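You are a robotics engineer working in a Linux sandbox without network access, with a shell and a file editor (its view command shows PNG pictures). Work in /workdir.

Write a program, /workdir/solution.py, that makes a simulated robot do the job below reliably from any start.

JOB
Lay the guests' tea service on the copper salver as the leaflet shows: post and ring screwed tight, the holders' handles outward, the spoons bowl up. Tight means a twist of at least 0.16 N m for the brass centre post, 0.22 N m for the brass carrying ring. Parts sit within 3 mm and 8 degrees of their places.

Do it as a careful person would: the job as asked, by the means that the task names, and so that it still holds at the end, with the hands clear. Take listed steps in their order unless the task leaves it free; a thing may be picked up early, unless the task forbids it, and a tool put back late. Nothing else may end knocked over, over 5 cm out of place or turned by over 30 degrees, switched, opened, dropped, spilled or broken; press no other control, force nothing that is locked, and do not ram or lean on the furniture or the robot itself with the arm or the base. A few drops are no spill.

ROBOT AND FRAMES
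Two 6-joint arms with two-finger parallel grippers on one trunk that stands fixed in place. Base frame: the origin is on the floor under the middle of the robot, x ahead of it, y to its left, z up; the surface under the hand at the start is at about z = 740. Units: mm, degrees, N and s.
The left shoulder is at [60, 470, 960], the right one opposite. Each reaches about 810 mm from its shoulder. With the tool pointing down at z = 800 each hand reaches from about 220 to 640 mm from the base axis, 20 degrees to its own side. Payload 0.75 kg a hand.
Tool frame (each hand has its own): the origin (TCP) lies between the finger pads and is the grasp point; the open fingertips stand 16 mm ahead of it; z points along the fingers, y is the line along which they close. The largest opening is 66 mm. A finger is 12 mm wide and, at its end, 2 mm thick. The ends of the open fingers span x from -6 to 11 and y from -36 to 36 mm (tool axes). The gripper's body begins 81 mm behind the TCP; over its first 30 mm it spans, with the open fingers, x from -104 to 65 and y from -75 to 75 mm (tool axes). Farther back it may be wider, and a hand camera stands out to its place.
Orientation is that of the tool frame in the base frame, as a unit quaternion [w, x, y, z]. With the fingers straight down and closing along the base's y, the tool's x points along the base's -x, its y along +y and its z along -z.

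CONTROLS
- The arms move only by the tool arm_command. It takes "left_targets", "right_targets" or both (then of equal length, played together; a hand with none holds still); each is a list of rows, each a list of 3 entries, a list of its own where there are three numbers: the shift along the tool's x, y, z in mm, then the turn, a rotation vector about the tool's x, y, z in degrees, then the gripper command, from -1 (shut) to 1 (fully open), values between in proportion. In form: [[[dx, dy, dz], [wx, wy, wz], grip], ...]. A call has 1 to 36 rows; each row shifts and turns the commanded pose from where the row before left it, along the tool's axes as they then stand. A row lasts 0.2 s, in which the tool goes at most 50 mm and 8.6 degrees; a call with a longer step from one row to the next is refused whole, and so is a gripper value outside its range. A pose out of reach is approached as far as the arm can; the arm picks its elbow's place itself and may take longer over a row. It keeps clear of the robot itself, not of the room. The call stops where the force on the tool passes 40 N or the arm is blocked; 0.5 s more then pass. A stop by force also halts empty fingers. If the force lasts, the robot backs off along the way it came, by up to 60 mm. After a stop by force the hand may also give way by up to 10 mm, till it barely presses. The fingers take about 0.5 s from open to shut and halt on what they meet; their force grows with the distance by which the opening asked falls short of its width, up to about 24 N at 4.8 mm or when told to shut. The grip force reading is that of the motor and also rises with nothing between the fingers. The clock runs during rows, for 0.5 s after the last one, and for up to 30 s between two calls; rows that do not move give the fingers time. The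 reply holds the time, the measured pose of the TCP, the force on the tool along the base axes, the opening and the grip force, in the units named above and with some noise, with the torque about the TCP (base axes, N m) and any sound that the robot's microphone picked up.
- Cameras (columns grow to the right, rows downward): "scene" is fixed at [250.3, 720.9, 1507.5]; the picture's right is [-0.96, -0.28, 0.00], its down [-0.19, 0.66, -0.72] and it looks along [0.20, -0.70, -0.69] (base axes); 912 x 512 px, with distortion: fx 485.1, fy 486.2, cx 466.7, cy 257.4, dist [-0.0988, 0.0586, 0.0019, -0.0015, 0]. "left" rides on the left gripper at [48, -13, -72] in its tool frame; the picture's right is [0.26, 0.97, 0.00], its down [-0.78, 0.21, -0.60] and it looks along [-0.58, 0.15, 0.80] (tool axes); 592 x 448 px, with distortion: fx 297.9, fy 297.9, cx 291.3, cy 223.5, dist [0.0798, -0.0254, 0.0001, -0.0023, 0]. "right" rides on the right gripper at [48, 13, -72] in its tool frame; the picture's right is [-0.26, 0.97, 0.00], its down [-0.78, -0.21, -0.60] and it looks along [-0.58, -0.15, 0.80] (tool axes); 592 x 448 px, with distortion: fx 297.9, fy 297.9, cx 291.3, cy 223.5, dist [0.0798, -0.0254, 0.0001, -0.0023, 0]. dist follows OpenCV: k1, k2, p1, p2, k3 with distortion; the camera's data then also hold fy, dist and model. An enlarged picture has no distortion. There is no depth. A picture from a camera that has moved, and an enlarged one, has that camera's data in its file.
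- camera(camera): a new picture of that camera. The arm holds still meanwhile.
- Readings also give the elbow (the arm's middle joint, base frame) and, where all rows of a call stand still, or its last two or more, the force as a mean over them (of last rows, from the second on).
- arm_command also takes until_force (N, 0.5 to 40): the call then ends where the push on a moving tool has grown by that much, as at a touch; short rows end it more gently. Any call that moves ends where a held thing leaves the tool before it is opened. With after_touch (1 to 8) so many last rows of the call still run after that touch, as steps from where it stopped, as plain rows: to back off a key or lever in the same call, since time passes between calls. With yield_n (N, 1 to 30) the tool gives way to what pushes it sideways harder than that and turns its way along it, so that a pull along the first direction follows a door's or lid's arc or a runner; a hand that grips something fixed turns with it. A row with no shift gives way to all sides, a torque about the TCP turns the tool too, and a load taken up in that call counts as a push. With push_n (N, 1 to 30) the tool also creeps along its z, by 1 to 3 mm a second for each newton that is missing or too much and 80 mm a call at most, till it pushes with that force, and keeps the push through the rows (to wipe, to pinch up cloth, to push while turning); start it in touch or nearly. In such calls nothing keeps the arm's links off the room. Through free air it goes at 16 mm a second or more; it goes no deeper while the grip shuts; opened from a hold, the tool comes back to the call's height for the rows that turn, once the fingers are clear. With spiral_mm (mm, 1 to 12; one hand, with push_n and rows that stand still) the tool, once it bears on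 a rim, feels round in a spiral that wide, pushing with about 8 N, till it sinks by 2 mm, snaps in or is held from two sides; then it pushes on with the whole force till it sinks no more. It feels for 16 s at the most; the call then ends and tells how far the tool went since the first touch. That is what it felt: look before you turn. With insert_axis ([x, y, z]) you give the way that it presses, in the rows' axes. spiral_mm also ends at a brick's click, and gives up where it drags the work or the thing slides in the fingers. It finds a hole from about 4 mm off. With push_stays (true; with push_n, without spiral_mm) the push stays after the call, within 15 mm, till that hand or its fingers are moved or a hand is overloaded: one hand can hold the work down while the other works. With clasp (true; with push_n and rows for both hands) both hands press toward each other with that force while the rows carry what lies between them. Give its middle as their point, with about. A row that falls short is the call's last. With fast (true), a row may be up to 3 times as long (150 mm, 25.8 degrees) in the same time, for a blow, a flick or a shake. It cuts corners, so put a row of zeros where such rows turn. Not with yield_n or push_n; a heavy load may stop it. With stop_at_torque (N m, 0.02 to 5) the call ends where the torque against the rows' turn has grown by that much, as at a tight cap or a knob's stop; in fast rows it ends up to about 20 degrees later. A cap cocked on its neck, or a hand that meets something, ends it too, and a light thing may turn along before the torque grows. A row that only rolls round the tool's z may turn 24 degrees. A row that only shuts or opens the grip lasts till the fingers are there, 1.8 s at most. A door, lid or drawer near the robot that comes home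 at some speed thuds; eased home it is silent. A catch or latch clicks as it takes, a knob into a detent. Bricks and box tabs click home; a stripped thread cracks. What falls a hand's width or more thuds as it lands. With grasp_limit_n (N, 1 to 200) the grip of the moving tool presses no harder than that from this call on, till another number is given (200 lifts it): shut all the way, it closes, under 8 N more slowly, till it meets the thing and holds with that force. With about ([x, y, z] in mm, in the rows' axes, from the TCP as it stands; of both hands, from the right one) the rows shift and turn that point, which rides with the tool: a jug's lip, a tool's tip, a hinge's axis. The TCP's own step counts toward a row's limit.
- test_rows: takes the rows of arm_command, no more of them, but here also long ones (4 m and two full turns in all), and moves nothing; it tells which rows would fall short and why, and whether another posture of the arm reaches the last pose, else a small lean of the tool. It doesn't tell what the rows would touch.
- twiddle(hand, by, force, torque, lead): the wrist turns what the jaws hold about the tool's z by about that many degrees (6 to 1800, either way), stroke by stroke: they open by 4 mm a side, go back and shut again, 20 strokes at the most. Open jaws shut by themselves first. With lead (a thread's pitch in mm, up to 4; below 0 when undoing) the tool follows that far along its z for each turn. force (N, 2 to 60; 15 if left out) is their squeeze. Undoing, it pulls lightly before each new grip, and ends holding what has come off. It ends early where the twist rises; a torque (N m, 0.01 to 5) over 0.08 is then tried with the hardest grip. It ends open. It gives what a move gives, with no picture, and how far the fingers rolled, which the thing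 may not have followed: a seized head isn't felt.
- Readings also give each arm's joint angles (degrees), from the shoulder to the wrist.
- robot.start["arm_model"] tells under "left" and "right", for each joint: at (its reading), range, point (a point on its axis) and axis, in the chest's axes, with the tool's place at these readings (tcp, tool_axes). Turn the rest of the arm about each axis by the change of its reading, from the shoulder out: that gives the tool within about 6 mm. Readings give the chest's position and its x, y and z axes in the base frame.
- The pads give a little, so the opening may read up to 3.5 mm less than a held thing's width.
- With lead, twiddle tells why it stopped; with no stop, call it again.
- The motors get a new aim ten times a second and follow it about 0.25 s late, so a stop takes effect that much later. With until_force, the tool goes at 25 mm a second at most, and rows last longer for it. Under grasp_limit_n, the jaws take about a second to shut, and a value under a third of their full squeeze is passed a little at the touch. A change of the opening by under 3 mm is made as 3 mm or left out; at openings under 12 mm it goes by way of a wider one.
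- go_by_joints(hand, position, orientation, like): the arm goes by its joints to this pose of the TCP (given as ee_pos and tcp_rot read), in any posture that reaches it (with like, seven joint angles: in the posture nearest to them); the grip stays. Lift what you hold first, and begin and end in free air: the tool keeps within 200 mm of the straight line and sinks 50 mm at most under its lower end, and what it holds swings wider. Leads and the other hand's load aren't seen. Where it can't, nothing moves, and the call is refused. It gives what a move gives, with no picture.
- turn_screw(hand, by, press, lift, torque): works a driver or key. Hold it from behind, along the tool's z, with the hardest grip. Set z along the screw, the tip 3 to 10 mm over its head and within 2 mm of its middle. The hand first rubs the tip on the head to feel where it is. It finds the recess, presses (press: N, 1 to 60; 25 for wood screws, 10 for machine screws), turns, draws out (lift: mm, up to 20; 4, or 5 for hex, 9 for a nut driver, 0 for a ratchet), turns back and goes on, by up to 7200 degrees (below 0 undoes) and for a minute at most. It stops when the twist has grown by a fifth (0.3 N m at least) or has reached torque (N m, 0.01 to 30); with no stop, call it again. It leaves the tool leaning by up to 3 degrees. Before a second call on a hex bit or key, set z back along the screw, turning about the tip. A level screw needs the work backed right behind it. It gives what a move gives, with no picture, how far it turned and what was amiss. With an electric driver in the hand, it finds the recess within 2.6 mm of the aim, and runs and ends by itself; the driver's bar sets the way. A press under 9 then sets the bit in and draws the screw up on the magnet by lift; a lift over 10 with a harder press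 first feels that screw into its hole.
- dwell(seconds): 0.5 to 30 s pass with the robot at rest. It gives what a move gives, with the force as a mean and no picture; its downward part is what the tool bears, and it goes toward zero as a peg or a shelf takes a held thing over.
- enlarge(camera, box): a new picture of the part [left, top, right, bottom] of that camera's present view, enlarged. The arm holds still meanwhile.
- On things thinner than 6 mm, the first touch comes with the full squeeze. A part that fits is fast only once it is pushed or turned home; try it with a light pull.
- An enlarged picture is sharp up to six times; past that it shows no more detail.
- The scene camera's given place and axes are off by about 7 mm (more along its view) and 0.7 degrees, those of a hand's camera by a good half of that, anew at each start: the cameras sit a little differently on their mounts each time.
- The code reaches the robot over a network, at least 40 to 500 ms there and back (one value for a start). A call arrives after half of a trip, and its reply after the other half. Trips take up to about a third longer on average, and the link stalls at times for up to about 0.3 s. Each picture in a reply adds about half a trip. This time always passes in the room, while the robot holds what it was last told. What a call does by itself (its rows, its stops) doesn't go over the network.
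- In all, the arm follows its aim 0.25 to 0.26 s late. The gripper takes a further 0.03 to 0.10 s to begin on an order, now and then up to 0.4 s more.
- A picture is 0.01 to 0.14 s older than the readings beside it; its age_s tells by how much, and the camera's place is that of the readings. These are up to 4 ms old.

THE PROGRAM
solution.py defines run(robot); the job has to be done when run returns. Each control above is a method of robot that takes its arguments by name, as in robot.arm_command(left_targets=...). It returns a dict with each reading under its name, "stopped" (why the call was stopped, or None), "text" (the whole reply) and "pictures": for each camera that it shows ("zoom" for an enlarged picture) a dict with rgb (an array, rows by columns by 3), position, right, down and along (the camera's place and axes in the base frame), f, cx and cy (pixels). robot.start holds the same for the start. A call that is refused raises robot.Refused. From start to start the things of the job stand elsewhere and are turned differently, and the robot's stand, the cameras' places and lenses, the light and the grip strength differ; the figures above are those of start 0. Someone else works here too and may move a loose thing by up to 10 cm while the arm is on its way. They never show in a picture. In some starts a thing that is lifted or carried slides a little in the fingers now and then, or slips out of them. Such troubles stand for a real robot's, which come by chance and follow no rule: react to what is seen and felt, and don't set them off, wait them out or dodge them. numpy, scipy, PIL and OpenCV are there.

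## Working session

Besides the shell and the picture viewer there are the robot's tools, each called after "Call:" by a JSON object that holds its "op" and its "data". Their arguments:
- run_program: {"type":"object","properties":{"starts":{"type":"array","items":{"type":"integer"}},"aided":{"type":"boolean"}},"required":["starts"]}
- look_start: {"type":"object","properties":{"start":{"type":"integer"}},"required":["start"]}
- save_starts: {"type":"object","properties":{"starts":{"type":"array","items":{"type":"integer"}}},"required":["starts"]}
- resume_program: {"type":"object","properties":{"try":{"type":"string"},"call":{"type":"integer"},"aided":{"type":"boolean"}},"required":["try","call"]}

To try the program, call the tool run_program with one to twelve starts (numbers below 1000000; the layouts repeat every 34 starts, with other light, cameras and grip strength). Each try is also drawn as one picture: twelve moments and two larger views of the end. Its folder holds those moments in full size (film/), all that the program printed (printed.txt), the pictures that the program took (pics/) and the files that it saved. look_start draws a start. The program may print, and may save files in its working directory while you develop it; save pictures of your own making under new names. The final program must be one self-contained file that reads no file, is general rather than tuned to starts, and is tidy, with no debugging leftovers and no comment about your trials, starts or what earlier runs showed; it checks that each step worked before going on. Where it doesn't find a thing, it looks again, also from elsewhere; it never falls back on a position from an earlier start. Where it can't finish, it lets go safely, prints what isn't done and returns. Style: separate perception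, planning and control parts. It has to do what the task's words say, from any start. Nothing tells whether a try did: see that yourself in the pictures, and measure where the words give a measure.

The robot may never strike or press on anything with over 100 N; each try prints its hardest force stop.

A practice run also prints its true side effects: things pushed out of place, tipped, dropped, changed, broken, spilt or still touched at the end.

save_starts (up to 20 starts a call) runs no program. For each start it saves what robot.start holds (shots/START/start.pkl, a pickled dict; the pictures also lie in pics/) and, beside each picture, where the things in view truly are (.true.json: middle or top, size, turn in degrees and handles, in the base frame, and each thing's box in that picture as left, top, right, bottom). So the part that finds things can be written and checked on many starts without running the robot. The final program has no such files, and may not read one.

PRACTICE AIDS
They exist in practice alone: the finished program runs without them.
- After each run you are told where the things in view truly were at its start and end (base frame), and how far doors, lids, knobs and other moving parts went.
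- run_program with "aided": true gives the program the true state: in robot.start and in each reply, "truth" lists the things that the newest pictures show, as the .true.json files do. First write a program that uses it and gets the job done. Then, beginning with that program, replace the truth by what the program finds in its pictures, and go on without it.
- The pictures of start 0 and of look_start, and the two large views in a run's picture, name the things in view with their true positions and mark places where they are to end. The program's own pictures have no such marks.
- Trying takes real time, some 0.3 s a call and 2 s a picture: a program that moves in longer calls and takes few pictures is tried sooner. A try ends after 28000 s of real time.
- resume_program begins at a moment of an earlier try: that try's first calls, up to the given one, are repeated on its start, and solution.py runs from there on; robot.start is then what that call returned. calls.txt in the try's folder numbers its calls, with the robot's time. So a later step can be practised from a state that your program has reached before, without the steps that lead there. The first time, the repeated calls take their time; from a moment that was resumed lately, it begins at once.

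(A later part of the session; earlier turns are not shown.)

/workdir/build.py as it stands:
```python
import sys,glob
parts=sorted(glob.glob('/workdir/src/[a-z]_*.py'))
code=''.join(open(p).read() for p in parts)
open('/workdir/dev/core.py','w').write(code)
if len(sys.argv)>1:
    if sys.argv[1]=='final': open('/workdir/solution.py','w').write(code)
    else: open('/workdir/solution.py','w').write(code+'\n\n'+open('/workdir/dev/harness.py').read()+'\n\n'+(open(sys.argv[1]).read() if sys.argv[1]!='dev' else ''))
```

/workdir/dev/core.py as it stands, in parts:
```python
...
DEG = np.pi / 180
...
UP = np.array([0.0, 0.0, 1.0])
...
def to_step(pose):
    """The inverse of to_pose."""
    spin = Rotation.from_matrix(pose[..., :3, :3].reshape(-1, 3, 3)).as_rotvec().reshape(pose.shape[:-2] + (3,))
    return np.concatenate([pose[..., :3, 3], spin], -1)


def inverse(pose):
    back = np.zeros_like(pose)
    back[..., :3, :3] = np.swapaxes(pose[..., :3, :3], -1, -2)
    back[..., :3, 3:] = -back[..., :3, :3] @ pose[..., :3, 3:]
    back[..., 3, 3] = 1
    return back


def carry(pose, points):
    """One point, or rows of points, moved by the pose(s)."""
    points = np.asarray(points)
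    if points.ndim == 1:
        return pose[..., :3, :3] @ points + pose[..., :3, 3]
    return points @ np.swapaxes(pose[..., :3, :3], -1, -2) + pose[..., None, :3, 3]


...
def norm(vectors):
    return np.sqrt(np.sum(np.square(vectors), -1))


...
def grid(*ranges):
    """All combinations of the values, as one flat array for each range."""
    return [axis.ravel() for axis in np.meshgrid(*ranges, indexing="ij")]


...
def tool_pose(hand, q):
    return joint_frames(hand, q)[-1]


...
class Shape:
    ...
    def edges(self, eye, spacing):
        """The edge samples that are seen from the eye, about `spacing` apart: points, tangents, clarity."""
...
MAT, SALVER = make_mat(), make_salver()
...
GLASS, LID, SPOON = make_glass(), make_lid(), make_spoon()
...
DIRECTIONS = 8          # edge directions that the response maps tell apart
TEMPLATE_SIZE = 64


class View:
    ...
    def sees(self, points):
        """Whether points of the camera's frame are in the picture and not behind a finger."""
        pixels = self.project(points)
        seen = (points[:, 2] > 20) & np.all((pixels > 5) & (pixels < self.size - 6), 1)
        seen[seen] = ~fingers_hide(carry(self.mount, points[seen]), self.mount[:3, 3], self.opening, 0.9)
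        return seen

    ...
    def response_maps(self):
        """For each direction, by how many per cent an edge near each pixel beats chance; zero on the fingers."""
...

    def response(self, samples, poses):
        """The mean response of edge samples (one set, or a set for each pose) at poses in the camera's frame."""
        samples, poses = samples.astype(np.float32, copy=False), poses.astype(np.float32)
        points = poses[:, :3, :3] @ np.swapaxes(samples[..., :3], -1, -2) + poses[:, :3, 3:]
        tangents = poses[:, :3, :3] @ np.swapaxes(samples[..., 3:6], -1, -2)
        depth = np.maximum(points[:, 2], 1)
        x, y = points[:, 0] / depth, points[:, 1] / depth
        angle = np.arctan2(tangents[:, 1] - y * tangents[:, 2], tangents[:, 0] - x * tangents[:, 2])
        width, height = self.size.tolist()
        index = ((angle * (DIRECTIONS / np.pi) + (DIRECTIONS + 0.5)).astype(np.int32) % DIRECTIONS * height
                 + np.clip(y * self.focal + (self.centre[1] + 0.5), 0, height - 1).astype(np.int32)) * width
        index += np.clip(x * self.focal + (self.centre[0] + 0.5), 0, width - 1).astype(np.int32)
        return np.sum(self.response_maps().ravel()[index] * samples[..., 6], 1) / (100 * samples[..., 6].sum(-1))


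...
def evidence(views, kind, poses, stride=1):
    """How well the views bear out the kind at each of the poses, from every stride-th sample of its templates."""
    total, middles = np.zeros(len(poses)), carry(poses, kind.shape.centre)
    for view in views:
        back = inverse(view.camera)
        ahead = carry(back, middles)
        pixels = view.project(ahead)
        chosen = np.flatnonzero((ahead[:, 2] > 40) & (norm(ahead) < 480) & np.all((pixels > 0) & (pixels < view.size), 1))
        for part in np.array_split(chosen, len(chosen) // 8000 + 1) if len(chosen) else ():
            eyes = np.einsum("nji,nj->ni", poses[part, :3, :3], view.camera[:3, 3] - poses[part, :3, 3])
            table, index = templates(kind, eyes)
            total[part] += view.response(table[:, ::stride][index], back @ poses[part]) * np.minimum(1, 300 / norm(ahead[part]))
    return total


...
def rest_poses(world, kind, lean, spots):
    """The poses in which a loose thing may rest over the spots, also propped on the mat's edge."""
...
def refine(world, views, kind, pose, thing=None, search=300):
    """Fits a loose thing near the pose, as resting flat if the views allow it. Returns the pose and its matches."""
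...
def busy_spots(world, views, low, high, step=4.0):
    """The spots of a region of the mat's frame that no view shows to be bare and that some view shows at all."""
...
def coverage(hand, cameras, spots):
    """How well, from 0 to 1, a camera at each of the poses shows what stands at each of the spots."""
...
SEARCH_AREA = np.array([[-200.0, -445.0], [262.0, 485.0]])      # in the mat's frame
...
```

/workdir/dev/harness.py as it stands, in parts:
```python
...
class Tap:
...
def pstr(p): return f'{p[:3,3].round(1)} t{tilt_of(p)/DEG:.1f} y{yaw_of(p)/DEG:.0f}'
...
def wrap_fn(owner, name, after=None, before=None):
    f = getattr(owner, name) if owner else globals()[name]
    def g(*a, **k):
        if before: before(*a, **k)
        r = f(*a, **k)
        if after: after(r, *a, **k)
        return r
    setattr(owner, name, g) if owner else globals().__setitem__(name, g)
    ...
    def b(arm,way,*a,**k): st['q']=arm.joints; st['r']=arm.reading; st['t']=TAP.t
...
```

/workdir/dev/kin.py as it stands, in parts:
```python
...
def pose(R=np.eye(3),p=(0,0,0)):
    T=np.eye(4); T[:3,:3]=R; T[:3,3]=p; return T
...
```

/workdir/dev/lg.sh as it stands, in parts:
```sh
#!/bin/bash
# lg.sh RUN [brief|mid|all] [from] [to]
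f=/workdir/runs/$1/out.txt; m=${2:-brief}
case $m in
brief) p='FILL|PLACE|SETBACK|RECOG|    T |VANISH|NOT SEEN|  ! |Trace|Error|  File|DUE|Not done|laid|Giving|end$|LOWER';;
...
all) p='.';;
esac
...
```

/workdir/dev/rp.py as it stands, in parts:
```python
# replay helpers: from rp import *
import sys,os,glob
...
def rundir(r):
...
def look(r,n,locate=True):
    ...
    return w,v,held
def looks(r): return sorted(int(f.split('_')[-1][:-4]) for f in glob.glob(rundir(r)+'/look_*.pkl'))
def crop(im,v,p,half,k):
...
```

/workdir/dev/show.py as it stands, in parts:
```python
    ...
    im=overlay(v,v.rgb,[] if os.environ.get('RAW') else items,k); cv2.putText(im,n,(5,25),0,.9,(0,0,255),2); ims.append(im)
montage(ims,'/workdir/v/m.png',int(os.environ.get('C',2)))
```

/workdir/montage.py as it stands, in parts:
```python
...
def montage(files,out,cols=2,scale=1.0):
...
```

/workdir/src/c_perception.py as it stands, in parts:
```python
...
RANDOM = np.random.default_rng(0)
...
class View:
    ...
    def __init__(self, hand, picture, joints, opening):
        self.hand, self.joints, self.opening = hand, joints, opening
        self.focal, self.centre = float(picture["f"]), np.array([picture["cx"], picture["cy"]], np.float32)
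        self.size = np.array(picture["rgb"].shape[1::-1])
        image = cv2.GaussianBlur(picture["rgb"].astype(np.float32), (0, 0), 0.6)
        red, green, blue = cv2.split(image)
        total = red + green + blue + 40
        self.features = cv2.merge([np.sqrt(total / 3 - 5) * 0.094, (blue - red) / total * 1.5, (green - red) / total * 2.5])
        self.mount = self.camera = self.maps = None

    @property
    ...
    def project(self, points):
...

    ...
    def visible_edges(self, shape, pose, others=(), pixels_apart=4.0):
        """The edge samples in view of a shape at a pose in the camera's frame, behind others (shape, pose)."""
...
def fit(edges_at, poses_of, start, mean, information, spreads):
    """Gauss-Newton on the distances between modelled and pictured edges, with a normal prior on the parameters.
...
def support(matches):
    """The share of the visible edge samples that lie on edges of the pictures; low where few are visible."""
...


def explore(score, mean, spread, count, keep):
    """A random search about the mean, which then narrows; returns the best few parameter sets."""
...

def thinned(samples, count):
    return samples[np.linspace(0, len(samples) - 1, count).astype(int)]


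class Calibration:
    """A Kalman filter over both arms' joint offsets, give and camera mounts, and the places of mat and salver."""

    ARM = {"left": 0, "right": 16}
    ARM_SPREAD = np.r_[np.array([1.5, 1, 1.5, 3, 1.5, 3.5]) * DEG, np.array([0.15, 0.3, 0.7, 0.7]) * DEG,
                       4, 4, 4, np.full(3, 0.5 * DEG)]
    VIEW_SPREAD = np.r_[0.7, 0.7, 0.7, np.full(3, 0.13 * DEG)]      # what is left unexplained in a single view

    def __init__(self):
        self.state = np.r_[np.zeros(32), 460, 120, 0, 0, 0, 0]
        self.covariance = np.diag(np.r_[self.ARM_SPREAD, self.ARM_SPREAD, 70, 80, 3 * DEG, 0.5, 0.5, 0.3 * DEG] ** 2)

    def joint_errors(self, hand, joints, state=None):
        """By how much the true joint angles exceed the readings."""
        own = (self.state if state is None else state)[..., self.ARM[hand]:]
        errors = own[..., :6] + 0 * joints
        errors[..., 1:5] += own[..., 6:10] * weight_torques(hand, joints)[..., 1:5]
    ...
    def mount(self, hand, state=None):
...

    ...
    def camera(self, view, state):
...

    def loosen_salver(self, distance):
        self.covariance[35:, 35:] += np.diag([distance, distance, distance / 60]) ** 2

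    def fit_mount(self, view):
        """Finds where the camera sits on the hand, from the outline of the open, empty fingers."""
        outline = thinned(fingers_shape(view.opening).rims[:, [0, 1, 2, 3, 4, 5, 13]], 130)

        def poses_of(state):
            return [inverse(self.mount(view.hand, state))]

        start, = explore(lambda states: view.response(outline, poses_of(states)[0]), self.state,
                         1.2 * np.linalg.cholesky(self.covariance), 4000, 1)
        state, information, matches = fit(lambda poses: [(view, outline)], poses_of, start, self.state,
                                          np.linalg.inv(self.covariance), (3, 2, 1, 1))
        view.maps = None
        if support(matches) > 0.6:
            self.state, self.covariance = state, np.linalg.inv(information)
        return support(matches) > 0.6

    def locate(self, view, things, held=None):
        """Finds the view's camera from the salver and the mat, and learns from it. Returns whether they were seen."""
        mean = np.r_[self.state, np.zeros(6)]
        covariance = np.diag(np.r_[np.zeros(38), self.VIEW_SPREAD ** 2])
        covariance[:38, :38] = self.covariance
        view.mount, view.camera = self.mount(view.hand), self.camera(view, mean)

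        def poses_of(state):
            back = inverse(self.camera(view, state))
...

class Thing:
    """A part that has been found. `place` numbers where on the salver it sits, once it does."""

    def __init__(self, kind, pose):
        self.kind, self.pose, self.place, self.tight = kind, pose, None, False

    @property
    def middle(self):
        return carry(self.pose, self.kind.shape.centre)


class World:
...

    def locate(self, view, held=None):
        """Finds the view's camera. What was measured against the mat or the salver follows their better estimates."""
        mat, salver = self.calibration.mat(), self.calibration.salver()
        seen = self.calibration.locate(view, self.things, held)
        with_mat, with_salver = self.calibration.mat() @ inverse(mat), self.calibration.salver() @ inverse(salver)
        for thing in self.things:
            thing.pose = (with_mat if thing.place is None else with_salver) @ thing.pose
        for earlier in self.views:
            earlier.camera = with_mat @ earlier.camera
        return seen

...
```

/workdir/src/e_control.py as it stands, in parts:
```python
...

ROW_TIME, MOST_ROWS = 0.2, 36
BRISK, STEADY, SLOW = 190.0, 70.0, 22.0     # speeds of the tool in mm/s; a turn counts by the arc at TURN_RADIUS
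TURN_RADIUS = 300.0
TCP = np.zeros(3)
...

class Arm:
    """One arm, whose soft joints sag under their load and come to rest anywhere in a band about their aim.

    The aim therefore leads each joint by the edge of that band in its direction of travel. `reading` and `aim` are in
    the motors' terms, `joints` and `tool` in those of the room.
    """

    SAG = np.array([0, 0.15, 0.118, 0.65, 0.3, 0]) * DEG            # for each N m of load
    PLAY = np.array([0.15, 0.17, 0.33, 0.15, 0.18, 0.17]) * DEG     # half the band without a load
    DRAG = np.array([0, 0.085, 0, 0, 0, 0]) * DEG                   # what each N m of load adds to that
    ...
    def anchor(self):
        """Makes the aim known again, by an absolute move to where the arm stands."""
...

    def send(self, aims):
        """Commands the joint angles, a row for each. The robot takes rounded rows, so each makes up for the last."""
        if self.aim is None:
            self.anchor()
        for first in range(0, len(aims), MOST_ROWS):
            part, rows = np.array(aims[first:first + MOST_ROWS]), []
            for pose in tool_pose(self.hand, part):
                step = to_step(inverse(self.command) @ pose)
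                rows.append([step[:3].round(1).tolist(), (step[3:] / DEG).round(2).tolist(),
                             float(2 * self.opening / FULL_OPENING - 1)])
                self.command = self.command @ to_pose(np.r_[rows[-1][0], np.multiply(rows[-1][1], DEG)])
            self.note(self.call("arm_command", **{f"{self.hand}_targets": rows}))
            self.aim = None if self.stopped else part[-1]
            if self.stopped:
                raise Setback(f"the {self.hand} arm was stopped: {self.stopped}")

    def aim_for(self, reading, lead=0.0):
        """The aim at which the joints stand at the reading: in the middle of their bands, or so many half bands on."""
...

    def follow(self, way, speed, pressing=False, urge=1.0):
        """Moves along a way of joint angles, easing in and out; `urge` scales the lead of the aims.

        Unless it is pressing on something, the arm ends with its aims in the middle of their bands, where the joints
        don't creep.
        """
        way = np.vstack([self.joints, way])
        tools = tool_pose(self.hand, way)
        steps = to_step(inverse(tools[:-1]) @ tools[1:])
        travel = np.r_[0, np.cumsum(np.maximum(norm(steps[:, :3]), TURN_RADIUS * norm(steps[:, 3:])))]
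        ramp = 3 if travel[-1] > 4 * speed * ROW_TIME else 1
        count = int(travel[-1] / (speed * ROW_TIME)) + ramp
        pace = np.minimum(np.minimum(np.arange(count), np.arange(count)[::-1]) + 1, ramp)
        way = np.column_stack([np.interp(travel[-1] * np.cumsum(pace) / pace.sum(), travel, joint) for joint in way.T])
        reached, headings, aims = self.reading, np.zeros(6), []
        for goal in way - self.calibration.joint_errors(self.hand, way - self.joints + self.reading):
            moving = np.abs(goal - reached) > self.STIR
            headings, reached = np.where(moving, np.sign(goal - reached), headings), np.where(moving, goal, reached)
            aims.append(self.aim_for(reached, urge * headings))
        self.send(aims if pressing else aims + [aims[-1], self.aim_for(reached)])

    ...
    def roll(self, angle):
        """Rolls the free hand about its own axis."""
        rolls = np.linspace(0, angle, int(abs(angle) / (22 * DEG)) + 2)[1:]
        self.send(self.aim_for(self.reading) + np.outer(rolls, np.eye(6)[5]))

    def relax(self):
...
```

```bash
cd /workdir; python3 - <<'E'
import re
p='src/e_control.py'; s=open(p).read()
s=s.replace('''ROW_TIME, MOST_ROWS = 0.2, 36
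''','''ROW_TIME, MOST_ROWS = 0.2, 36
ROW_SHIFT, ROW_TURN, ROW_ROLL = 47.0, 8.3 * DEG, 23 * DEG       # the most that is asked of one row
''')
s=s.replace('''    def send(self, aims):
        """Commands the joint angles, a row for each. The robot takes rounded rows, so each makes up for the last."""
        if self.aim is None:
            self.anchor()
        for first in range(0, len(aims), MOST_ROWS):
            part, rows = np.array(aims[first:first + MOST_ROWS]), []
''','''    def send(self, aims):
        """Commands the joint angles, in a row or more each. The robot takes rounded rows, so each makes up for the last."""
        if self.aim is None:
            self.anchor()
        aims = np.vstack([self.aim, aims])
        shifts, turns = strides(self.hand, aims)
        counts = np.maximum(shifts / ROW_SHIFT, turns / np.where(np.diff(aims, axis=0)[:, :5].any(1), ROW_TURN, ROW_ROLL))
        aims = np.vstack([np.linspace(one, other, int(count) + 2)[1:] for one, other, count in zip(aims, aims[1:], counts)])
        for first in range(0, len(aims), MOST_ROWS):
            part, rows = aims[first:first + MOST_ROWS], []
''')
s=s.replace('''        tools = tool_pose(self.hand, way)
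        steps = to_step(inverse(tools[:-1]) @ tools[1:])
        travel = np.r_[0, np.cumsum(np.maximum(norm(steps[:, :3]), TURN_RADIUS * norm(steps[:, 3:])))]
''','''        shifts, turns = strides(self.hand, way)
        travel = np.r_[0, np.cumsum(np.maximum(shifts, TURN_RADIUS * turns))]
''')
s=s.replace('''class Arm:
''','''def strides(hand, way):
    """How far the tool shifts and turns between each two postures of a way."""
    tools = tool_pose(hand, way)
    steps = to_step(inverse(tools[:-1]) @ tools[1:])
    return norm(steps[:, :3]), np.maximum(norm(steps[:, 3:]), np.abs(np.diff(way, axis=0)[:, 5]))


class Arm:
''')
s=s.replace('''        rolls = np.linspace(0, angle, int(abs(angle) / (22 * DEG)) + 2)[1:]
        self.send(self.aim_for(self.reading) + np.outer(rolls, np.eye(6)[5]))
''','''        self.send(self.aim_for(self.reading) + np.outer([0, angle], np.eye(6)[5]))
''')
open(p,'w').write(s)

p='src/c_perception.py'; s=open(p).read()
a=s.index('    def loosen_salver(self, distance):'); b=s.index('    def fit_mount(self, view):')
s=s[:a]+'''    def loosened(self, distance):
        """The covariance once the salver may have been pushed by about that distance."""
        return self.covariance + np.diag(np.r_[np.zeros(35), distance, distance, distance / 150] ** 2)

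    def loosen_salver(self, distance):
        self.covariance = self.loosened(distance)

'''+s[b:]
a=s.index('    def locate(self, view, things, held=None):'); b=s.index('class Thing:')
s=s[:a]+'''    def locate(self, view, things, held=None, pushed=0.0):
        """Finds the view's camera from the mat, the salver and what sits on it, and learns from it.

        Returns whether they were seen, with the salver `pushed` by about so much at the most.
        """
        mean = np.r_[self.state, np.zeros(6)]
        covariance = np.diag(np.r_[np.zeros(38), self.VIEW_SPREAD ** 2])
        covariance[:38, :38] = self.loosened(pushed)
        view.mount, view.camera = self.mount(view.hand), self.camera(view, mean)

        def poses_of(state):
            back = inverse(self.camera(view, state))
            return [back @ self.salver(state), back @ self.mat(state)]

        def edges_at(poses):
            bodies = [(SALVER, poses[0])] + [(thing.kind.shape, poses[0] @ inverse(self.salver()) @ thing.pose)
                                             for thing in things if thing.place is not None]
            riding = len(bodies)
            bodies += [(thing.kind.shape, poses[1] @ inverse(self.mat()) @ thing.pose) for thing in things if thing.place is None]
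            bodies += [(held[0].shape, inverse(view.mount) @ held[1])] if held else []
            samples = [carry_samples(inverse(poses[0]) @ pose, view.visible_edges(shape, pose, bodies[:i] + bodies[i + 1:], 7),
                                     self.RIDER_WEIGHT if i else 1) for i, (shape, pose) in enumerate(bodies[:riding])]
            return [(view, np.vstack(samples)), (view, view.visible_edges(MAT, poses[1], bodies, 7))]

        spread = np.linalg.cholesky(covariance)
        guesses = poses_of(mean + RANDOM.normal(size=(60, 44)) @ spread.T)[0]
        ahead = carry(inverse(poses_of(mean)[0]), [0, 0, 200.0])
        doubt = norm(view.project(carry(guesses, ahead)).std(0))
        starts, spreads = [mean], (3, 1.7, 1)
        if doubt > 4:
            outlines = [thinned(shape.edges(inverse(poses_of(mean)[0])[:3, 3], 4), 70) for shape in (SALVER, MAT)]
            if doubt < 25:
                outlines = [thinned(samples, 70) if len(samples) > 20 else outline
                            for (_, samples), outline in zip(edges_at(poses_of(mean)), outlines)]
            starts += list(explore(lambda states: sum(map(view.response, outlines, poses_of(states))), mean, 1.2 * spread,
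                                   int(np.clip(10 * doubt ** 2, 2000, 40000)), 2))
            spreads = (4, 3, 2, 1.4, 1)
        state, information, matches = max((fit(edges_at, poses_of, start, mean, np.linalg.inv(covariance), spreads)
                                           for start in starts), key=lambda result: result[2][:, 0].sum() * support(result[2]))
        view.salver_due = matches[0, 1] if pushed == 0 else view.salver_due
        if support(matches) < 0.42 or matches[:, 0].sum() < (100 if doubt > 10 else 10):
            return False
        if (pushed or matches[0, 1] > 40) and (support(matches[0]) < 0.4 + 0.1 * bool(pushed) or matches[0, 0] < 10 * np.sqrt(pushed)):
            return False
        self.state, self.covariance = state[:38], np.linalg.inv(information)[:38, :38]
        view.mount, view.camera = self.mount(view.hand), self.camera(view, state)
        return True


'''+s[b:]
s=s.replace('''      # what is left unexplained in a single view
''','''      # what is left unexplained in a single view
    RIDER_WEIGHT = 0.4          # of the edges of a thing on the salver, whose place there is less sure
''')
s=s.replace('''def thinned(samples, count):''','''def carry_samples(pose, samples, weight):
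    return np.column_stack([carry(pose, samples[:, :3]), samples[:, 3:6] @ pose[:3, :3].T, weight * samples[:, 6]])


def thinned(samples, count):''')
s=s.replace("        self.mount = self.camera = self.maps = None\n","        self.mount = self.camera = self.maps = self.salver_due = None\n")
s=s.replace('''    def locate(self, view, held=None):
        """Finds the view's camera. What was measured against the mat or the salver follows their better estimates."""
        mat, salver = self.calibration.mat(), self.calibration.salver()
        seen = self.calibration.locate(view, self.things, held)
''','''    def locate(self, view, held=None):
        """Finds the view's camera. What was measured against the mat or the salver follows their better estimates."""
        mat, salver = self.calibration.mat(), self.calibration.salver()
        seen = self.calibration.locate(view, self.things, held)
        for pushed in (6, 20, 55):
            seen = seen or view.salver_due > 60 and self.calibration.locate(view, self.things, held, pushed)
''')
open(p,'w').write(s)
E
python3 build.py
cat > dev/t10.py <<'E'
from rp import *
r=sys.argv[1]; lo,hi=int(sys.argv[2]),int(sys.argv[3])
fm={}
wrap_fn(None,'fit',lambda res,*a: fm.setdefault('l',[]).append(res[2]))
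for n in looks(r):
    if not lo<=n<=hi: continue
    w,v,held=look(r,n,False); s0=w.calibration.state[35:].copy()
    if len(sys.argv)>4:
        P=float(sys.argv[4]); old=w.calibration.salver(); w.calibration.state[35:]+=[P*.6,-P*.8,P/150]
        for t in w.things:
            if t.place is not None: t.pose=w.calibration.salver()@inverse(old)@t.pose
    fm['l']=[]; t=time.process_time(); ok=w.locate(v,held)
    print(n,ok,'d',((w.calibration.state[35:]-s0)/[1,1,DEG]).round(1),f'{time.process_time()-t:.2f}s',len(fm['l']),[ (m.round().astype(int).tolist()) for m in fm['l'][-1:]])
E
cd dev; python3 t10.py 026_start7 690 887
```

```text
701 True d [-0.  -0.8 -0. ] 0.20s 1 [[[410, 634], [126, 135]]]
705 True d [-0.  -0.3 -0. ] 0.16s 1 [[[192, 321], [97, 116]]]
708 True d [-0.  -0.2 -0. ] 0.09s 1 [[[196, 319], [85, 97]]]
712 True d [-0.  -0.1 -0. ] 0.07s 1 [[[164, 248], [70, 78]]]
716 True d [-0.1  0.2  0.1] 0.15s 1 [[[211, 399], [117, 124]]]
728 True d [-0.3  0.8  0.2] 1.20s 3 [[[253, 426], [123, 130]]]
731 True d [-0. -0. -0.] 0.09s 1 [[[0, 0], [15, 16]]]
734 True d [-0. -0. -0.] 0.08s 1 [[[0, 0], [17, 19]]]
738 True d [ 0. -0. -0.] 0.05s 1 [[[0, 0], [19, 21]]]
742 True d [-0. -0.  0.] 0.15s 1 [[[209, 399], [51, 57]]]
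754 True d [-0.1  0.   0. ] 1.32s 3 [[[210, 440], [56, 60]]]
759 True d [-0.  0. -0.] 0.11s 1 [[[0, 0], [17, 18]]]
762 True d [-0.  0. -0.] 0.08s 1 [[[0, 0], [14, 15]]]
769 True d [-0.  0. -0.] 0.05s 1 [[[0, 0], [12, 12]]]
773 True d [0.1 0.8 0. ] 0.09s 1 [[[104, 154], [83, 88]]]
791 True d [0.3 0.4 0.1] 1.47s 3 [[[252, 398], [67, 75]]]
794 True d [0. 0. 0.] 0.13s 1 [[[0, 0], [20, 27]]]
797 True d [-0.  0. -0.] 0.08s 1 [[[0, 0], [14, 19]]]
802 False d [0. 0. 0.] 0.06s 1 [[[0, 0], [3, 8]]]
806 True d [-0.1  0.3  0. ] 0.18s 1 [[[182, 293], [80, 101]]]
817 True d [-0.1 -0.   0.2] 0.28s 1 [[[291, 436], [100, 122]]]
820 True d [-0. -0.  0.] 0.12s 1 [[[0, 0], [35, 36]]]
823 True d [-0.  0.  0.] 0.09s 1 [[[0, 0], [31, 32]]]
828 True d [-0. -0.  0.] 0.06s 1 [[[0, 0], [25, 26]]]
832 True d [-0. -0.  0.] 0.07s 1 [[[0, 0], [26, 27]]]
845 False d [0. 0. 0.] 0.61s 3 [[[13, 13], [73, 76]]]
850 True d [ 0.  0. -0.] 0.56s 3 [[[0, 0], [45, 48]]]
853 False d [0. 0. 0.] 0.56s 3 [[[0, 0], [34, 36]]]
857 False d [0. 0. 0.] 0.57s 3 [[[0, 0], [24, 25]]]
859 False d [0. 0. 0.] 0.59s 3 [[[0, 0], [24, 25]]]
864 True d [ 0.  -0.8  0. ] 0.62s 3 [[[44, 51], [25, 26]]]
875 False d [0. 0. 0.] 0.62s 3 [[[0, 0], [87, 113]]]
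878 False d [0. 0. 0.] 0.62s 3 [[[0, 0], [87, 104]]]
882 False d [0. 0. 0.] 0.62s 3 [[[0, 0], [36, 46]]]
886 True d [-0.1 -1.  -0.2] 1.48s 3 [[[137, 258], [53, 56]]]
```

```bash
cd /workdir; python3 - <<'E'
p='src/c_perception.py'; s=open(p).read()
a=s.index('        spread = np.linalg.cholesky(covariance)\n        guesses'); b=s.index('        self.state, self.covariance = state[:38], np.linalg.inv(information)[:38, :38]')
s=s[:a]+'''        spread, expected = np.linalg.cholesky(covariance), [samples for _, samples in edges_at(poses_of(mean))]
        view.salver_due = expected[0][:, 6].sum()
        salver_doubt, doubt = (norm(view.project(carry(guesses @ inverse(pose), 200 * UP)).std(0)) for guesses, pose
                               in zip(poses_of(mean + RANDOM.normal(size=(60, 44)) @ spread.T), poses_of(mean)))
        widest, starts, spreads = max(doubt, salver_doubt * (view.salver_due > 20)), [mean], (3, 1.7, 1)
        if widest > 4.5:
            outlines = [thinned(samples if len(samples) > 20 and doubt < 25 else shape.edges(inverse(pose)[:3, 3], 4), 70)
                        for samples, shape, pose in zip(expected, (SALVER, MAT), poses_of(mean))]
            starts += list(explore(lambda states: sum(map(view.response, outlines, poses_of(states))), mean, 1.2 * spread,
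                                   int(np.clip(10 * widest ** 2, 2000, 40000)), 2))
            spreads = (4, 3, 2, 1.4, 1)
        state, information, matches = max((fit(edges_at, poses_of, start, mean, np.linalg.inv(covariance), spreads)
                                           for start in starts), key=lambda result: result[2][:, 0].sum() * support(result[2]))
        if support(matches) < 0.42 or matches[:, 0].sum() < (100 if doubt > 6 else 10):
            return False
        if (pushed or view.salver_due > 40) and (support(matches[0]) < 0.4 + 0.1 * bool(pushed) or matches[0, 0] < 12 * pushed ** 0.5):
            return False
'''+s[b:]
open(p,'w').write(s)
E
python3 build.py; cd dev; python3 t10.py 026_start7 840 887;  python3 t10.py 026_start7 700 820 15 | grep -v "\[\[\[0, 0\]";  python3 t10.py 026_start7 700 820 70| grep -v "\[\[\[0, 0\]"
```

```text
845 True d [-0.3 -0.4  0. ] 0.10s 1 [[[13, 13], [74, 77]]]
850 True d [ 0.  0. -0.] 0.09s 1 [[[0, 0], [45, 48]]]
853 True d [-0.  0. -0.] 0.09s 1 [[[0, 0], [34, 36]]]
857 True d [ 0.  0. -0.] 0.09s 1 [[[0, 0], [24, 25]]]
859 True d [ 0.  0. -0.] 0.09s 1 [[[0, 0], [24, 25]]]
864 True d [ 0.  -0.8  0. ] 0.64s 3 [[[44, 51], [25, 26]]]
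875 True d [ 0. -0. -0.] 0.10s 1 [[[0, 0], [93, 113]]]
878 True d [ 0.  0. -0.] 0.10s 1 [[[0, 0], [88, 104]]]
882 True d [ 0.  0. -0.] 0.09s 1 [[[0, 0], [36, 46]]]
886 True d [-0.1 -1.  -0.2] 1.42s 3 [[[140, 256], [53, 56]]]
701 True d [-0.1 -1.   0.1] 1.92s 4 [[[403, 634], [126, 135]]]
705 True d [ 0.3 -2.1  0.6] 0.95s 4 [[[190, 322], [97, 116]]]
708 True d [  9.  -11.9   5.7] 0.11s 1 [[[128, 302], [87, 98]]]
712 True d [ 0.  -1.4  0.6] 0.78s 4 [[[151, 248], [70, 78]]]
716 True d [0.  1.  0.3] 1.44s 4 [[[264, 401], [117, 124]]]
728 True d [0.1 0.7 0.3] 2.44s 6 [[[250, 426], [123, 130]]]
742 True d [ 0.  -0.2  0.2] 1.45s 4 [[[211, 401], [51, 57]]]
754 True d [-0.1 -0.   0.1] 2.47s 6 [[[222, 439], [56, 60]]]
773 True d [0.8 2.1 0.7] 0.88s 4 [[[95, 147], [84, 88]]]
791 True d [0.3 0.3 0.2] 1.81s 4 [[[247, 397], [67, 75]]]
806 True d [-0.1  0.4  1.4] 1.83s 4 [[[195, 287], [80, 101]]]
817 True d [-0.2 -0.1  0.6] 2.07s 4 [[[307, 440], [98, 122]]]
701 True d [-0.  -0.9 -0.1] 5.06s 10 [[[401, 634], [126, 135]]]
705 True d [-0.1 -1.4  0.2] 2.58s 10 [[[205, 320], [97, 116]]]
708 True d [ 0.1 -1.3  0.5] 1.58s 7 [[[204, 318], [87, 97]]]
712 True d [-0.1 -1.1  0.5] 1.37s 7 [[[165, 246], [70, 78]]]
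716 True d [-0.   1.1  0.2] 1.90s 7 [[[259, 401], [117, 124]]]
728 True d [-0.1  1.   0.5] 2.45s 9 [[[170, 429], [124, 131]]]
742 True d [ 0.  -0.1  0.2] 3.25s 10 [[[217, 401], [51, 57]]]
754 False d [ 42.  -56.   26.7] 3.70s 12 [[[213, 438], [56, 60]]]
773 False d [ 42.  -56.   26.7] 2.33s 10 [[[56, 159], [81, 85]]]
791 False d [ 42.  -56.   26.7] 5.26s 10 [[[114, 496], [66, 74]]]
794 True d [ 42.  -56.   26.7] 0.17s 1 [[[0, 8], [20, 27]]]
797 True d [ 42.  -56.   26.7] 0.08s 1 [[[0, 4], [14, 19]]]
802 False d [ 42.  -56.   26.7] 0.08s 1 [[[0, 7], [3, 8]]]
806 False d [ 42.  -56.   26.7] 5.17s 10 [[[76, 319], [74, 96]]]
817 True d [ 0.2  0.3 89.6] 5.58s 10 [[[173, 389], [86, 116]]]
```

```bash
cd /workdir; python3 - <<'E'
p='src/c_perception.py'; s=open(p).read()
a=s.index('    def locate(self, view, things, held=None, pushed=0.0):'); b=s.index('class Thing:')
s=s[:a]+'''    def locate(self, view, things, held=None):
        """Finds the view's camera from the mat, the salver and what sits on it, and learns from it.

        Returns whether they were seen. If the salver is a poor fit, it is also looked for farther off.
        """
        view.mount, view.camera = self.mount(view.hand), self.camera(view, np.r_[self.state, np.zeros(6)])

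        def poses_of(state):
            back = inverse(self.camera(view, state))
            return [back @ self.salver(state), back @ self.mat(state)]

        def edges_at(poses):
            bodies = [(SALVER, poses[0])] + [(thing.kind.shape, poses[0] @ inverse(self.salver()) @ thing.pose)
                                             for thing in things if thing.place is not None]
            riding = len(bodies)
            bodies += [(thing.kind.shape, poses[1] @ inverse(self.mat()) @ thing.pose) for thing in things if thing.place is None]
            bodies += [(held[0].shape, inverse(view.mount) @ held[1])] if held else []
            samples = [carry_samples(inverse(poses[0]) @ pose, view.visible_edges(shape, pose, bodies[:i] + bodies[i + 1:], 7),
                                     self.RIDER_WEIGHT if i else 1) for i, (shape, pose) in enumerate(bodies[:riding])]
            return [(view, np.vstack(samples)), (view, view.visible_edges(MAT, poses[1], bodies, 7))]

        state, information, matches = self.fit_view(view, poses_of, edges_at, 0)
        view.salver_due = matches[0, 1]
        for pushed in (8, 25, 55):
            if view.salver_due > 60 and support(matches[0]) < 0.5:
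                other = self.fit_view(view, poses_of, edges_at, pushed)
                if support(other[2][0]) > max(support(matches[0]) + 0.08, 0.48) and other[2][0, 0] > 12 * pushed ** 0.5:
                    state, information, matches = other
        if support(matches) < 0.42 or matches[:, 0].sum() < 10 or matches[0, 1] > 60 and support(matches[0]) < 0.4:
            return False
        self.state, self.covariance = state[:38], np.linalg.inv(information)[:38, :38]
        view.mount, view.camera = self.mount(view.hand), self.camera(view, state)
        return True

    def fit_view(self, view, poses_of, edges_at, pushed):
        """Fits the state to a view, with a search first where the doubt calls for one. Returns what `fit` does."""
        mean = np.r_[self.state, np.zeros(6)]
        covariance = np.diag(np.r_[np.zeros(38), self.VIEW_SPREAD ** 2])
        covariance[:38, :38] = self.loosened(pushed)
        spread, expected = np.linalg.cholesky(covariance), [samples for _, samples in edges_at(poses_of(mean))]
        salver_doubt, doubt = (norm(view.project(carry(guesses @ inverse(pose), 200 * UP)).std(0)) for guesses, pose
                               in zip(poses_of(mean + RANDOM.normal(size=(60, 44)) @ spread.T), poses_of(mean)))
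        widest, starts, spreads = max(doubt, salver_doubt * (len(expected[0]) > 20)), [mean], (3, 1.7, 1)
        if widest > 4.5:
            outlines = [thinned(samples if len(samples) > 20 and doubt < 25 else shape.edges(inverse(pose)[:3, 3], 4), 70)
                        for samples, shape, pose in zip(expected, (SALVER, MAT), poses_of(mean))]
            starts += list(explore(lambda states: sum(map(view.response, outlines, poses_of(states))), mean, 1.2 * spread,
                                   int(np.clip(10 * widest ** 2, 2000, 40000)), 2))
            spreads = (4, 3, 2, 1.4, 1)
        state, information, matches = max((fit(edges_at, poses_of, start, mean, np.linalg.inv(covariance), spreads)
                                           for start in starts), key=lambda result: result[2][:, 0].sum() * support(result[2]))
        matches[:, 0] *= doubt < 6 or matches[:, 0].sum() > 100
        return state, information, matches


'''+s[b:]
s=s.replace("distance, distance, distance / 150] ** 2)","distance, distance, min(distance / 150, 9 * DEG)] ** 2)")
s=s.replace('''        for pushed in (6, 20, 55):
            seen = seen or view.salver_due > 60 and self.calibration.locate(view, self.things, held, pushed)
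''','')
open(p,'w').write(s)
E
python3 build.py; sed -i 's/P\/150\]/min(P\/150,.1)]/' dev/t10.py; cd dev; python3 t10.py 026_start7 0 30; python3 t10.py 026_start7 700 820 15 | grep -v "\[\[\[0, 0\]";  python3 t10.py 026_start7 700 820 70| grep -v "\[\[\[0, 0\]"
```

```text
5 True d [-0.4 -0.  -0. ] 0.77s 3 [[[330, 404], [100, 118]]]
7 True d [-0.1 -0.3 -0. ] 0.43s 3 [[[224, 269], [87, 101]]]
9 True d [-0.1 -0.1  0. ] 0.05s 1 [[[236, 338], [95, 103]]]
11 True d [ 0.  -0.2  0. ] 0.03s 1 [[[0, 0], [67, 84]]]
14 True d [ 0.1 -0.1  0. ] 0.04s 1 [[[249, 359], [119, 154]]]
17 True d [-0.1  0.  -0. ] 0.09s 1 [[[445, 605], [50, 53]]]
19 True d [ 0.  -0.3 -0. ] 0.05s 1 [[[41, 69], [48, 54]]]
21 True d [-0.  0. -0.] 0.06s 1 [[[93, 156], [36, 43]]]
23 True d [ 0. -0.  0.] 0.07s 1 [[[245, 370], [78, 83]]]
25 True d [-0. -0.  0.] 0.02s 1 [[[0, 0], [16, 19]]]
28 True d [-0.   0.1 -0. ] 0.52s 3 [[[240, 288], [141, 184]]]
30 True d [0.  0.1 0. ] 0.05s 1 [[[342, 401], [144, 200]]]
701 True d [-0.1 -1.   0.1] 1.93s 4 [[[406, 634], [126, 135]]]
705 True d [ 0.1 -1.6  0.4] 1.01s 4 [[[191, 322], [97, 116]]]
708 True d [ 0.1 -2.   0.4] 0.93s 4 [[[204, 317], [86, 97]]]
712 True d [-0.1 -1.2  0.4] 0.89s 4 [[[166, 247], [70, 78]]]
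716 True d [0.1 1.1 0.2] 1.51s 4 [[[254, 401], [117, 124]]]
728 True d [-0.1  0.7  0.3] 2.64s 6 [[[252, 425], [123, 130]]]
742 True d [ 0.  -0.2  0.2] 1.58s 4 [[[215, 400], [51, 57]]]
754 True d [ 0.1 -0.4 -0. ] 2.66s 6 [[[214, 439], [56, 60]]]
773 True d [0.6 2.  0.2] 0.92s 4 [[[90, 150], [84, 88]]]
791 True d [0.3 0.4 0.2] 3.14s 6 [[[251, 398], [68, 75]]]
806 True d [-0.3  0.2  1. ] 1.73s 4 [[[193, 290], [80, 101]]]
817 True d [-0.2 -0.1  0.6] 1.95s 4 [[[303, 439], [100, 122]]]
701 True d [-0.  -0.9  0. ] 3.31s 7 [[[403, 634], [126, 135]]]
705 True d [-0.1 -1.4  0.2] 1.69s 7 [[[206, 321], [97, 116]]]
708 True d [-0.2 -1.2  0. ] 1.59s 7 [[[208, 319], [86, 97]]]
712 True d [-0.1 -1.1  0.2] 1.49s 7 [[[172, 247], [70, 78]]]
716 True d [-0.2  1.1  0.2] 1.89s 7 [[[254, 401], [117, 124]]]
728 True d [-0.1  0.7  0.2] 2.40s 9 [[[255, 425], [123, 130]]]
742 True d [-0.1  0.   0.3] 1.96s 7 [[[208, 401], [51, 57]]]
754 True d [-0.1  0.6  0.2] 2.74s 9 [[[227, 439], [56, 60]]]
773 True d [ 42.  -55.9   5.7] 0.12s 1 [[[13, 51], [84, 89]]]
791 True d [ 0.   1.2 -0.3] 4.64s 9 [[[231, 396], [67, 75]]]
794 True d [ 42.  -56.    5.7] 0.17s 1 [[[0, 12], [20, 27]]]
802 False d [ 42.  -56.    5.7] 0.08s 1 [[[0, 6], [3, 8]]]
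806 False d [ 42.  -56.    5.7] 5.03s 10 [[[99, 282], [76, 102]]]
817 True d [-0.2 -0.1  0.5] 3.97s 7 [[[305, 439], [100, 122]]]
```

```bash
cd /workdir/dev; cat > t11.py <<'E'
from rp import *
r=sys.argv[1]; hi=int(sys.argv[2]); p=np.array(eval(sys.argv[3]),float); ims=[]
for n in looks(r):
    if n>hi: break
    w,v,held=look(r,n); a=carry(inverse(v.camera),p)
    if v.sees(a[None])[0]:
        im=cv2.resize(np.ascontiguousarray(v.rgb[...,::-1]),None,fx=1.5,fy=1.5); im=crop(im,v,p,170,1.5).copy(); cv2.putText(im,f'{n} {norm(a):.0f} c{coverage(v.hand,v.camera,p[None]*[1,1,0]+[0,0,752])[0]:.1f}',(5,25),0,.7,(0,0,255),2); ims.append(im)
montage(ims,'/workdir/v/m.png',4)
E
python3 t11.py 026_start2 91 "(226,560,765)"; cd ..; W=150 dev/lg.sh 026_start2 mid 0 91 | grep -E "RECOG|glass" | head -60
```

```text
[43 95s] refine glass [522.7 433.2 752.6] t0.8 y3 moved [-1.3 -1.2 0.6] sup 0.7 [[83.0, 122.0], [83.0, 124.0], [98.0, 130.0]]
[43 95s] refine glass [437.5 432.1 751.8] t0.6 y-0 moved [ 1.5 -2. -0.2] sup 0.68 [[51.0, 85.0], [90.0, 118.0], [91.0, 132.0]]
[43 95s] refine glass [350.7 432.4 752. ] t0.5 y0 moved [-1.3 -1.5 -0. ] sup 0.63 [[75.0, 123.0], [98.0, 141.0], [85.0, 143.0]]
[43 95s] refine glass [569. 132.6 745.9] t24.6 y5 moved [ 1.7 -9.8 -1.2] sup 0.39 [[66.0, 120.0], [29.0, 117.0]]
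[43 95s] refine glass [ 241.9 -107.8 752.5] t5.5 y-3 moved [-7.5 6.6 0.5] sup 0.29 [[14.0, 97.0], [10.0, 109.0], [75.0, 133.0]]
[43 95s] refine glass [597. 139.8 739.8] t0.2 y-0 moved [-3.8 -2.8 -0.2] sup 0.22 [[32.0, 119.0], [20.0, 115.0]]
[43 95s] refine glass [469. 10.5 774.3] t84.8 y90 moved [ 2.6 4.7 -1. ] sup 0.29 [[24.0, 84.0], [28.0, 74.0], [26.0, 106.0]]
[43 95s] refine glass [509.5 336.2 776.1] t86.5 y91 moved [ -0.1 -10.7 0.8] sup 0.4 [[30.0, 63.0], [35.0, 79.0], [39.0, 113.0]]
[43 95s] refine glass [469.1 30. 772.6] t84.2 y93 moved [ 2.8 0.2 -2.7] sup 0.23 [[16.0, 72.0], [22.0, 74.0], [19.0, 96.0]]
[43 95s] refine glass [509.1 320.1 776.3] t87.4 y89 moved [-0.5 2.2 1. ] sup 0.42 [[26.0, 74.0], [29.0, 71.0], [53.0, 110.0]]
[43 95s] RECOGNISE [-200. -445.] [262. 485.] False 18 views; missing ['glass'] 
 T glass [522. 433. 796.] t1 None 
 T glass [437. 432. 795.] t1 None 
 T glass [351. 432. 795.] t1 None 
[75 203s] refine glass [566.8 132.9 747.9] t25.3 y5 moved [-0.1 -9.6 0.7] sup 0.32 [[65.0, 120.0], [24.0, 121.0], [27.0, 120.0]]
[75 203s] refine glass [247.1 -46.9 747.7] t2.2 y-0 moved [ 2.4 -0.8 -4.3] sup 0.31 [[38.0, 105.0], [18.0, 144.0], [73.0, 157.0]]
[75 203s] refine glass [539. -18.1 748.3] t24.1 y-0 moved [-0.2 -0.6 1.1] sup 0.12 [[10.0, 98.0], [16.0, 94.0], [14.0, 130.0]]
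[75 203s] refine glass [291.5 427. 750.5] t1.3 y-0 moved [-4.4 1. -1.5] sup 0.24 [[79.0, 117.0], [11.0, 120.0], [2.0, 146.0]]
[75 203s] refine glass [333.9 317.5 775.6] t87.1 y13 moved [-5.3 -2.5 0.4] sup 0.37 [[14.0, 39.0], [25.0, 91.0], [43.0, 89.0]]
[75 203s] refine glass [509.2 340.4 775.8] t86.5 y89 moved [-0.2 -6.5 0.5] sup 0.41 [[37.0, 81.0], [55.0, 112.0], [34.0, 112.0]]
[75 203s] refine glass [468.8 14.6 768.7] t82.9 y90 moved [ 2.8 8.7 -6.6] sup 0.24 [[45.0, 80.0], [10.0, 110.0], [17.0, 100.0]]
[75 203s] refine glass [306.3 310.9 772.6] t84.3 y22 moved [ 3.5 1.6 -2.7] sup 0.4 [[45.0, 81.0], [9.0, 37.0], [30.0, 88.0]]
[75 203s] RECOGNISE [-200. -445.] [262. 485.] False 30 views; missing ['glass']
```

View /workdir/v/m.png

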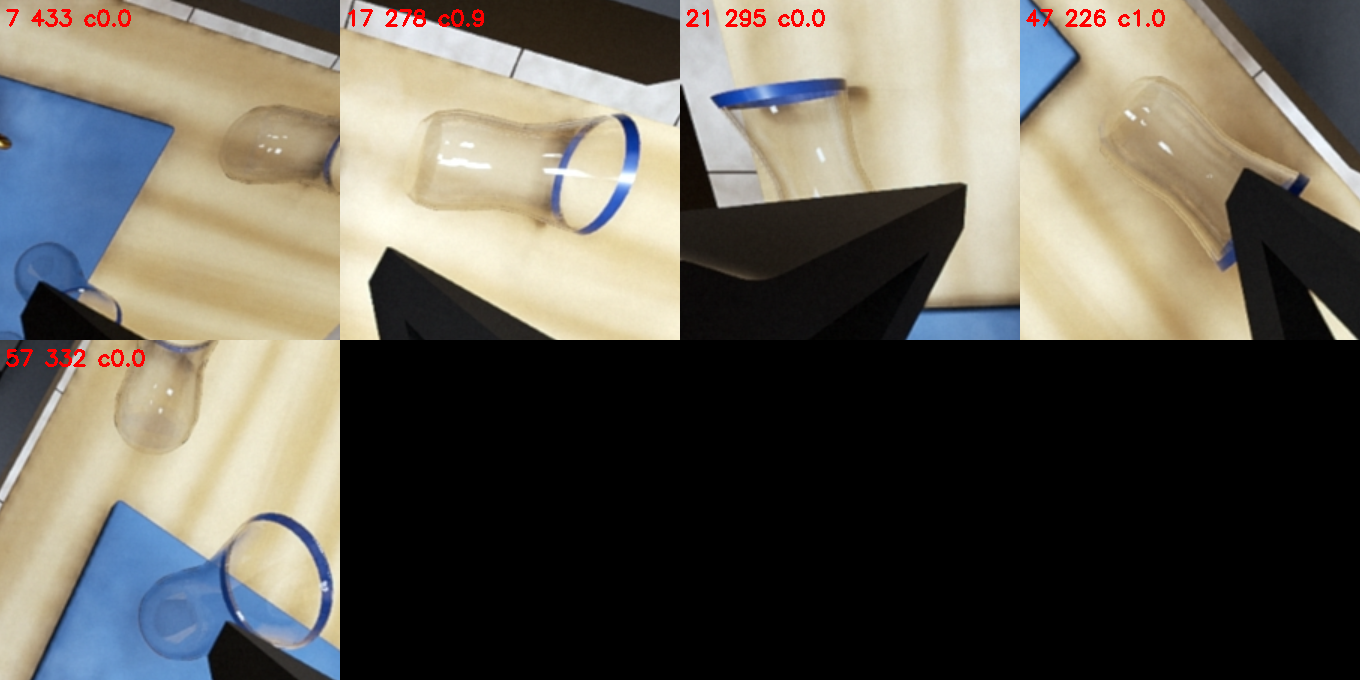

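```bash
cd /workdir/dev; cat > t12.py <<'E'
from rp import *
r=sys.argv[1]; hi=int(sys.argv[2]); p=np.array(eval(sys.argv[3]),float)
vs=[]
for n in looks(r):
    if n>hi: break
    w,v,held=look(r,n); vs.append(v)
w.views=vs; w.things=[]
spots=busy_spots(w,vs,*SEARCH_AREA); print(len(spots),'nearest busy',np.sort(norm(spots[:,:2]-p[:2]))[:5])
x,y=grid(np.arange(-16,17,4.),np.arange(-16,17,4.)); near=np.column_stack([x+p[0],y+p[1],0*x+760])
poses=rest_poses(w,GLASS,86,near); e=evidence(vs,GLASS,poses); b=poses[e.argmax()]; print(e.max(),pstr(b),carry(b,GLASS.shape.centre),[ (v.call,evidence([v],GLASS,b[None]).round(2)) for v in vs if evidence([v],GLASS,b[None])[0]!=0], evidence(vs,GLASS,b[None],6))
q,m=refine(w,vs,GLASS,b); print(pstr(q),support(m),m)
allp=rest_poses(w,GLASS,86,spots); e6=evidence(vs,GLASS,allp,6); print(len(allp),np.sort(e6)[::-1][[0,100,3000,len(allp)//40]])
top=allp[np.argsort(-e6)[:max(3000,len(allp)//40)]]; sc=evidence(vs,GLASS,top)
for i in range(10):
    q=top[sc.argmax()]; print(sc.max().round(2),carry(q,GLASS.shape.centre).round(), [evidence([v],GLASS,q[None])[0].round(2).item() for v in vs if evidence([v],GLASS,q[None])[0]!=0]); k=norm(carry(top,GLASS.shape.centre)-carry(q,GLASS.shape.centre))>14; top,sc=top[k],sc[k]
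E
python3 t12.py 026_start2 43 "(226,560,765)"
```

```text
24492 nearest busy [2.31 2.81 2.95 3.35 5.83]
0.7447400502908553 [234.9 514.  763.3] t86.0 y-168 [226.   556.   766.26] [(7, array([0.04])), (17, array([0.41])), (21, array([0.3]))] [0.61]
[232.1 512.1 762.8] t85.9 y-171 0.6844976882060437 [[ 87.24 123.45]]
1094160 [1.07 0.82 0.47 0.13]
1.04 [552. 334. 778.] [0.04, 0.07, 0.1, 0.28, 0.08, 0.15, 0.32]
1.02 [509. -74. 778.] [0.0, 0.04, 0.06, 0.08, 0.23, 0.34, 0.27]
1.0 [ 509. -134.  778.] [0.08, 0.04, 0.11, 0.26, 0.36, 0.16]
0.99 [552. 350. 778.] [0.1, 0.11, 0.07, 0.22, 0.06, 0.1, 0.33]
0.99 [552. 314. 778.] [0.1, -0.01, 0.11, 0.28, 0.17, 0.19, -0.01, 0.15]
0.98 [509.  10. 778.] [-0.0, 0.09, 0.2, -0.01, 0.03, 0.0, 0.02, 0.14, 0.3, 0.22]
0.92 [509. -54. 778.] [0.0, -0.0, 0.05, -0.01, 0.24, 0.41, 0.23]
0.91 [389. 190. 782.] [0.17, 0.18, -0.01, 0.22, -0.0, 0.33, 0.03, 0.0, -0.01, -0.01]
0.9 [509. -30. 778.] [0.06, -0.01, 0.04, 0.02, 0.17, 0.31, 0.31]
0.9 [509. -90. 778.] [0.07, 0.05, -0.0, 0.24, 0.37, 0.17]
```

```bash
cd /workdir; python3 - <<'E'
p='src/c_perception.py'; s=open(p).read()
s=s.replace('''    def response(self, samples, poses):
        """The mean response of edge samples (one set, or a set for each pose) at poses in the camera's frame."""
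''','''    def response(self, samples, poses, toll=0):
        """The mean response of edge samples (one set, or a set for each pose) at poses in the camera's frame.

        Each sample that is in view pays a `toll`.
        """
''')
s=s.replace('''        return np.sum(self.response_maps().ravel()[index] * samples[..., 6], 1) / (100 * samples[..., 6].sum(-1))
''','''        responses = self.response_maps().ravel()[index]
        return np.sum((responses - np.int8(toll) * (responses != 0)) * samples[..., 6], 1) / (100 * samples[..., 6].sum(-1))
''')
s=s.replace("view.response(table[:, ::stride][index], back @ poses[part]) * np","view.response(table[:, ::stride][index], back @ poses[part], TOLL) * np")
s=s.replace("TEMPLATE_SIZE = 64\n","TEMPLATE_SIZE = 64\nTOLL = 15               # the response that clutter gives by chance, which mustn't add up over many views\n")
open(p,'w').write(s)
E
python3 build.py; cd dev; python3 t12.py 026_start2 43 "(226,560,765)"; sed -i 's/^TOLL = 15/TOLL = 22/' core.py;  python3 t12.py 026_start2 43 "(226,560,765)"; cd ..; python3 build.py
```

```text
24492 nearest busy [2.31 2.81 2.95 3.35 5.83]
0.444772593890972 [234.9 514.  763.3] t86.0 y-168 [226.   556.   766.26] [(7, array([0.02])), (17, array([0.26])), (21, array([0.17]))] [0.32]
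[232.1 512.1 762.8] t85.9 y-171 0.6844976882060437 [[ 87.24 123.45]]
1094160 [ 0.44  0.22 -0.06 -0.24]
0.32 [509. -74. 778.] [-0.0, -0.06, -0.04, -0.0, 0.11, 0.19, 0.12]
0.32 [228. 554. 766.] [0.03, 0.21, 0.08]
0.31 [552. 334. 778.] [-0.06, -0.0, 0.01, 0.13, 0.0, 0.03, 0.19]
0.3 [509. -54. 778.] [-0.1, -0.05, -0.02, 0.12, 0.26, 0.09]
0.28 [552. 318. 778.] [-0.01, -0.04, 0.04, 0.13, 0.04, 0.07, 0.06]
0.28 [596. 287. 766.] [-0.08, 0.16, 0.07, -0.04, 0.17]
0.26 [ 194. -147.  766.] [0.14, 0.06, 0.06]
0.26 [589. -37. 766.] [0.03, 0.0, 0.14, 0.07, 0.01]
0.26 [509. -38. 778.] [-0.01, -0.04, -0.07, 0.07, 0.19, 0.11]
0.25 [ 222. -218.  766.] [0.2, 0.06, -0.03, 0.01]
24492 nearest busy [2.31 2.81 2.95 3.35 5.83]
0.30478777282272085 [234.9 514.  763.3] t86.0 y-168 [226.   556.   766.26] [(7, array([0.01])), (17, array([0.19])), (21, array([0.11]))] [0.18]
[232.1 512.1 762.8] t85.9 y-171 0.6844976882060437 [[ 87.24 123.45]]
1094160 [ 0.27  0.01 -0.15 -0.35]
0.18 [224. 554. 766.] [0.01, 0.1, 0.07]
0.09 [ 194. -147.  766.] [0.08, 0.01, -0.0]
0.09 [ 222. -218.  766.] [0.14, 0.04, -0.05, -0.04]
0.05 [589. -37. 766.] [0.0, -0.0, 0.09, 0.0, -0.05]
0.05 [596. 287. 766.] [-0.13, 0.09, 0.05, -0.08, 0.12]
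0.03 [593. -17. 766.] [-0.03, -0.03, 0.11, 0.03, -0.05]
0.02 [589. -53. 766.] [-0.03, -0.01, 0.11, 0.01, -0.06]
0.02 [ 222. -282.  766.] [0.04, -0.02]
0.01 [509. -42. 778.] [-0.01, -0.1, -0.09, 0.02, 0.14, 0.04]
0.01 [237. 194. 771.] [0.09, 0.13, -0.21]
```

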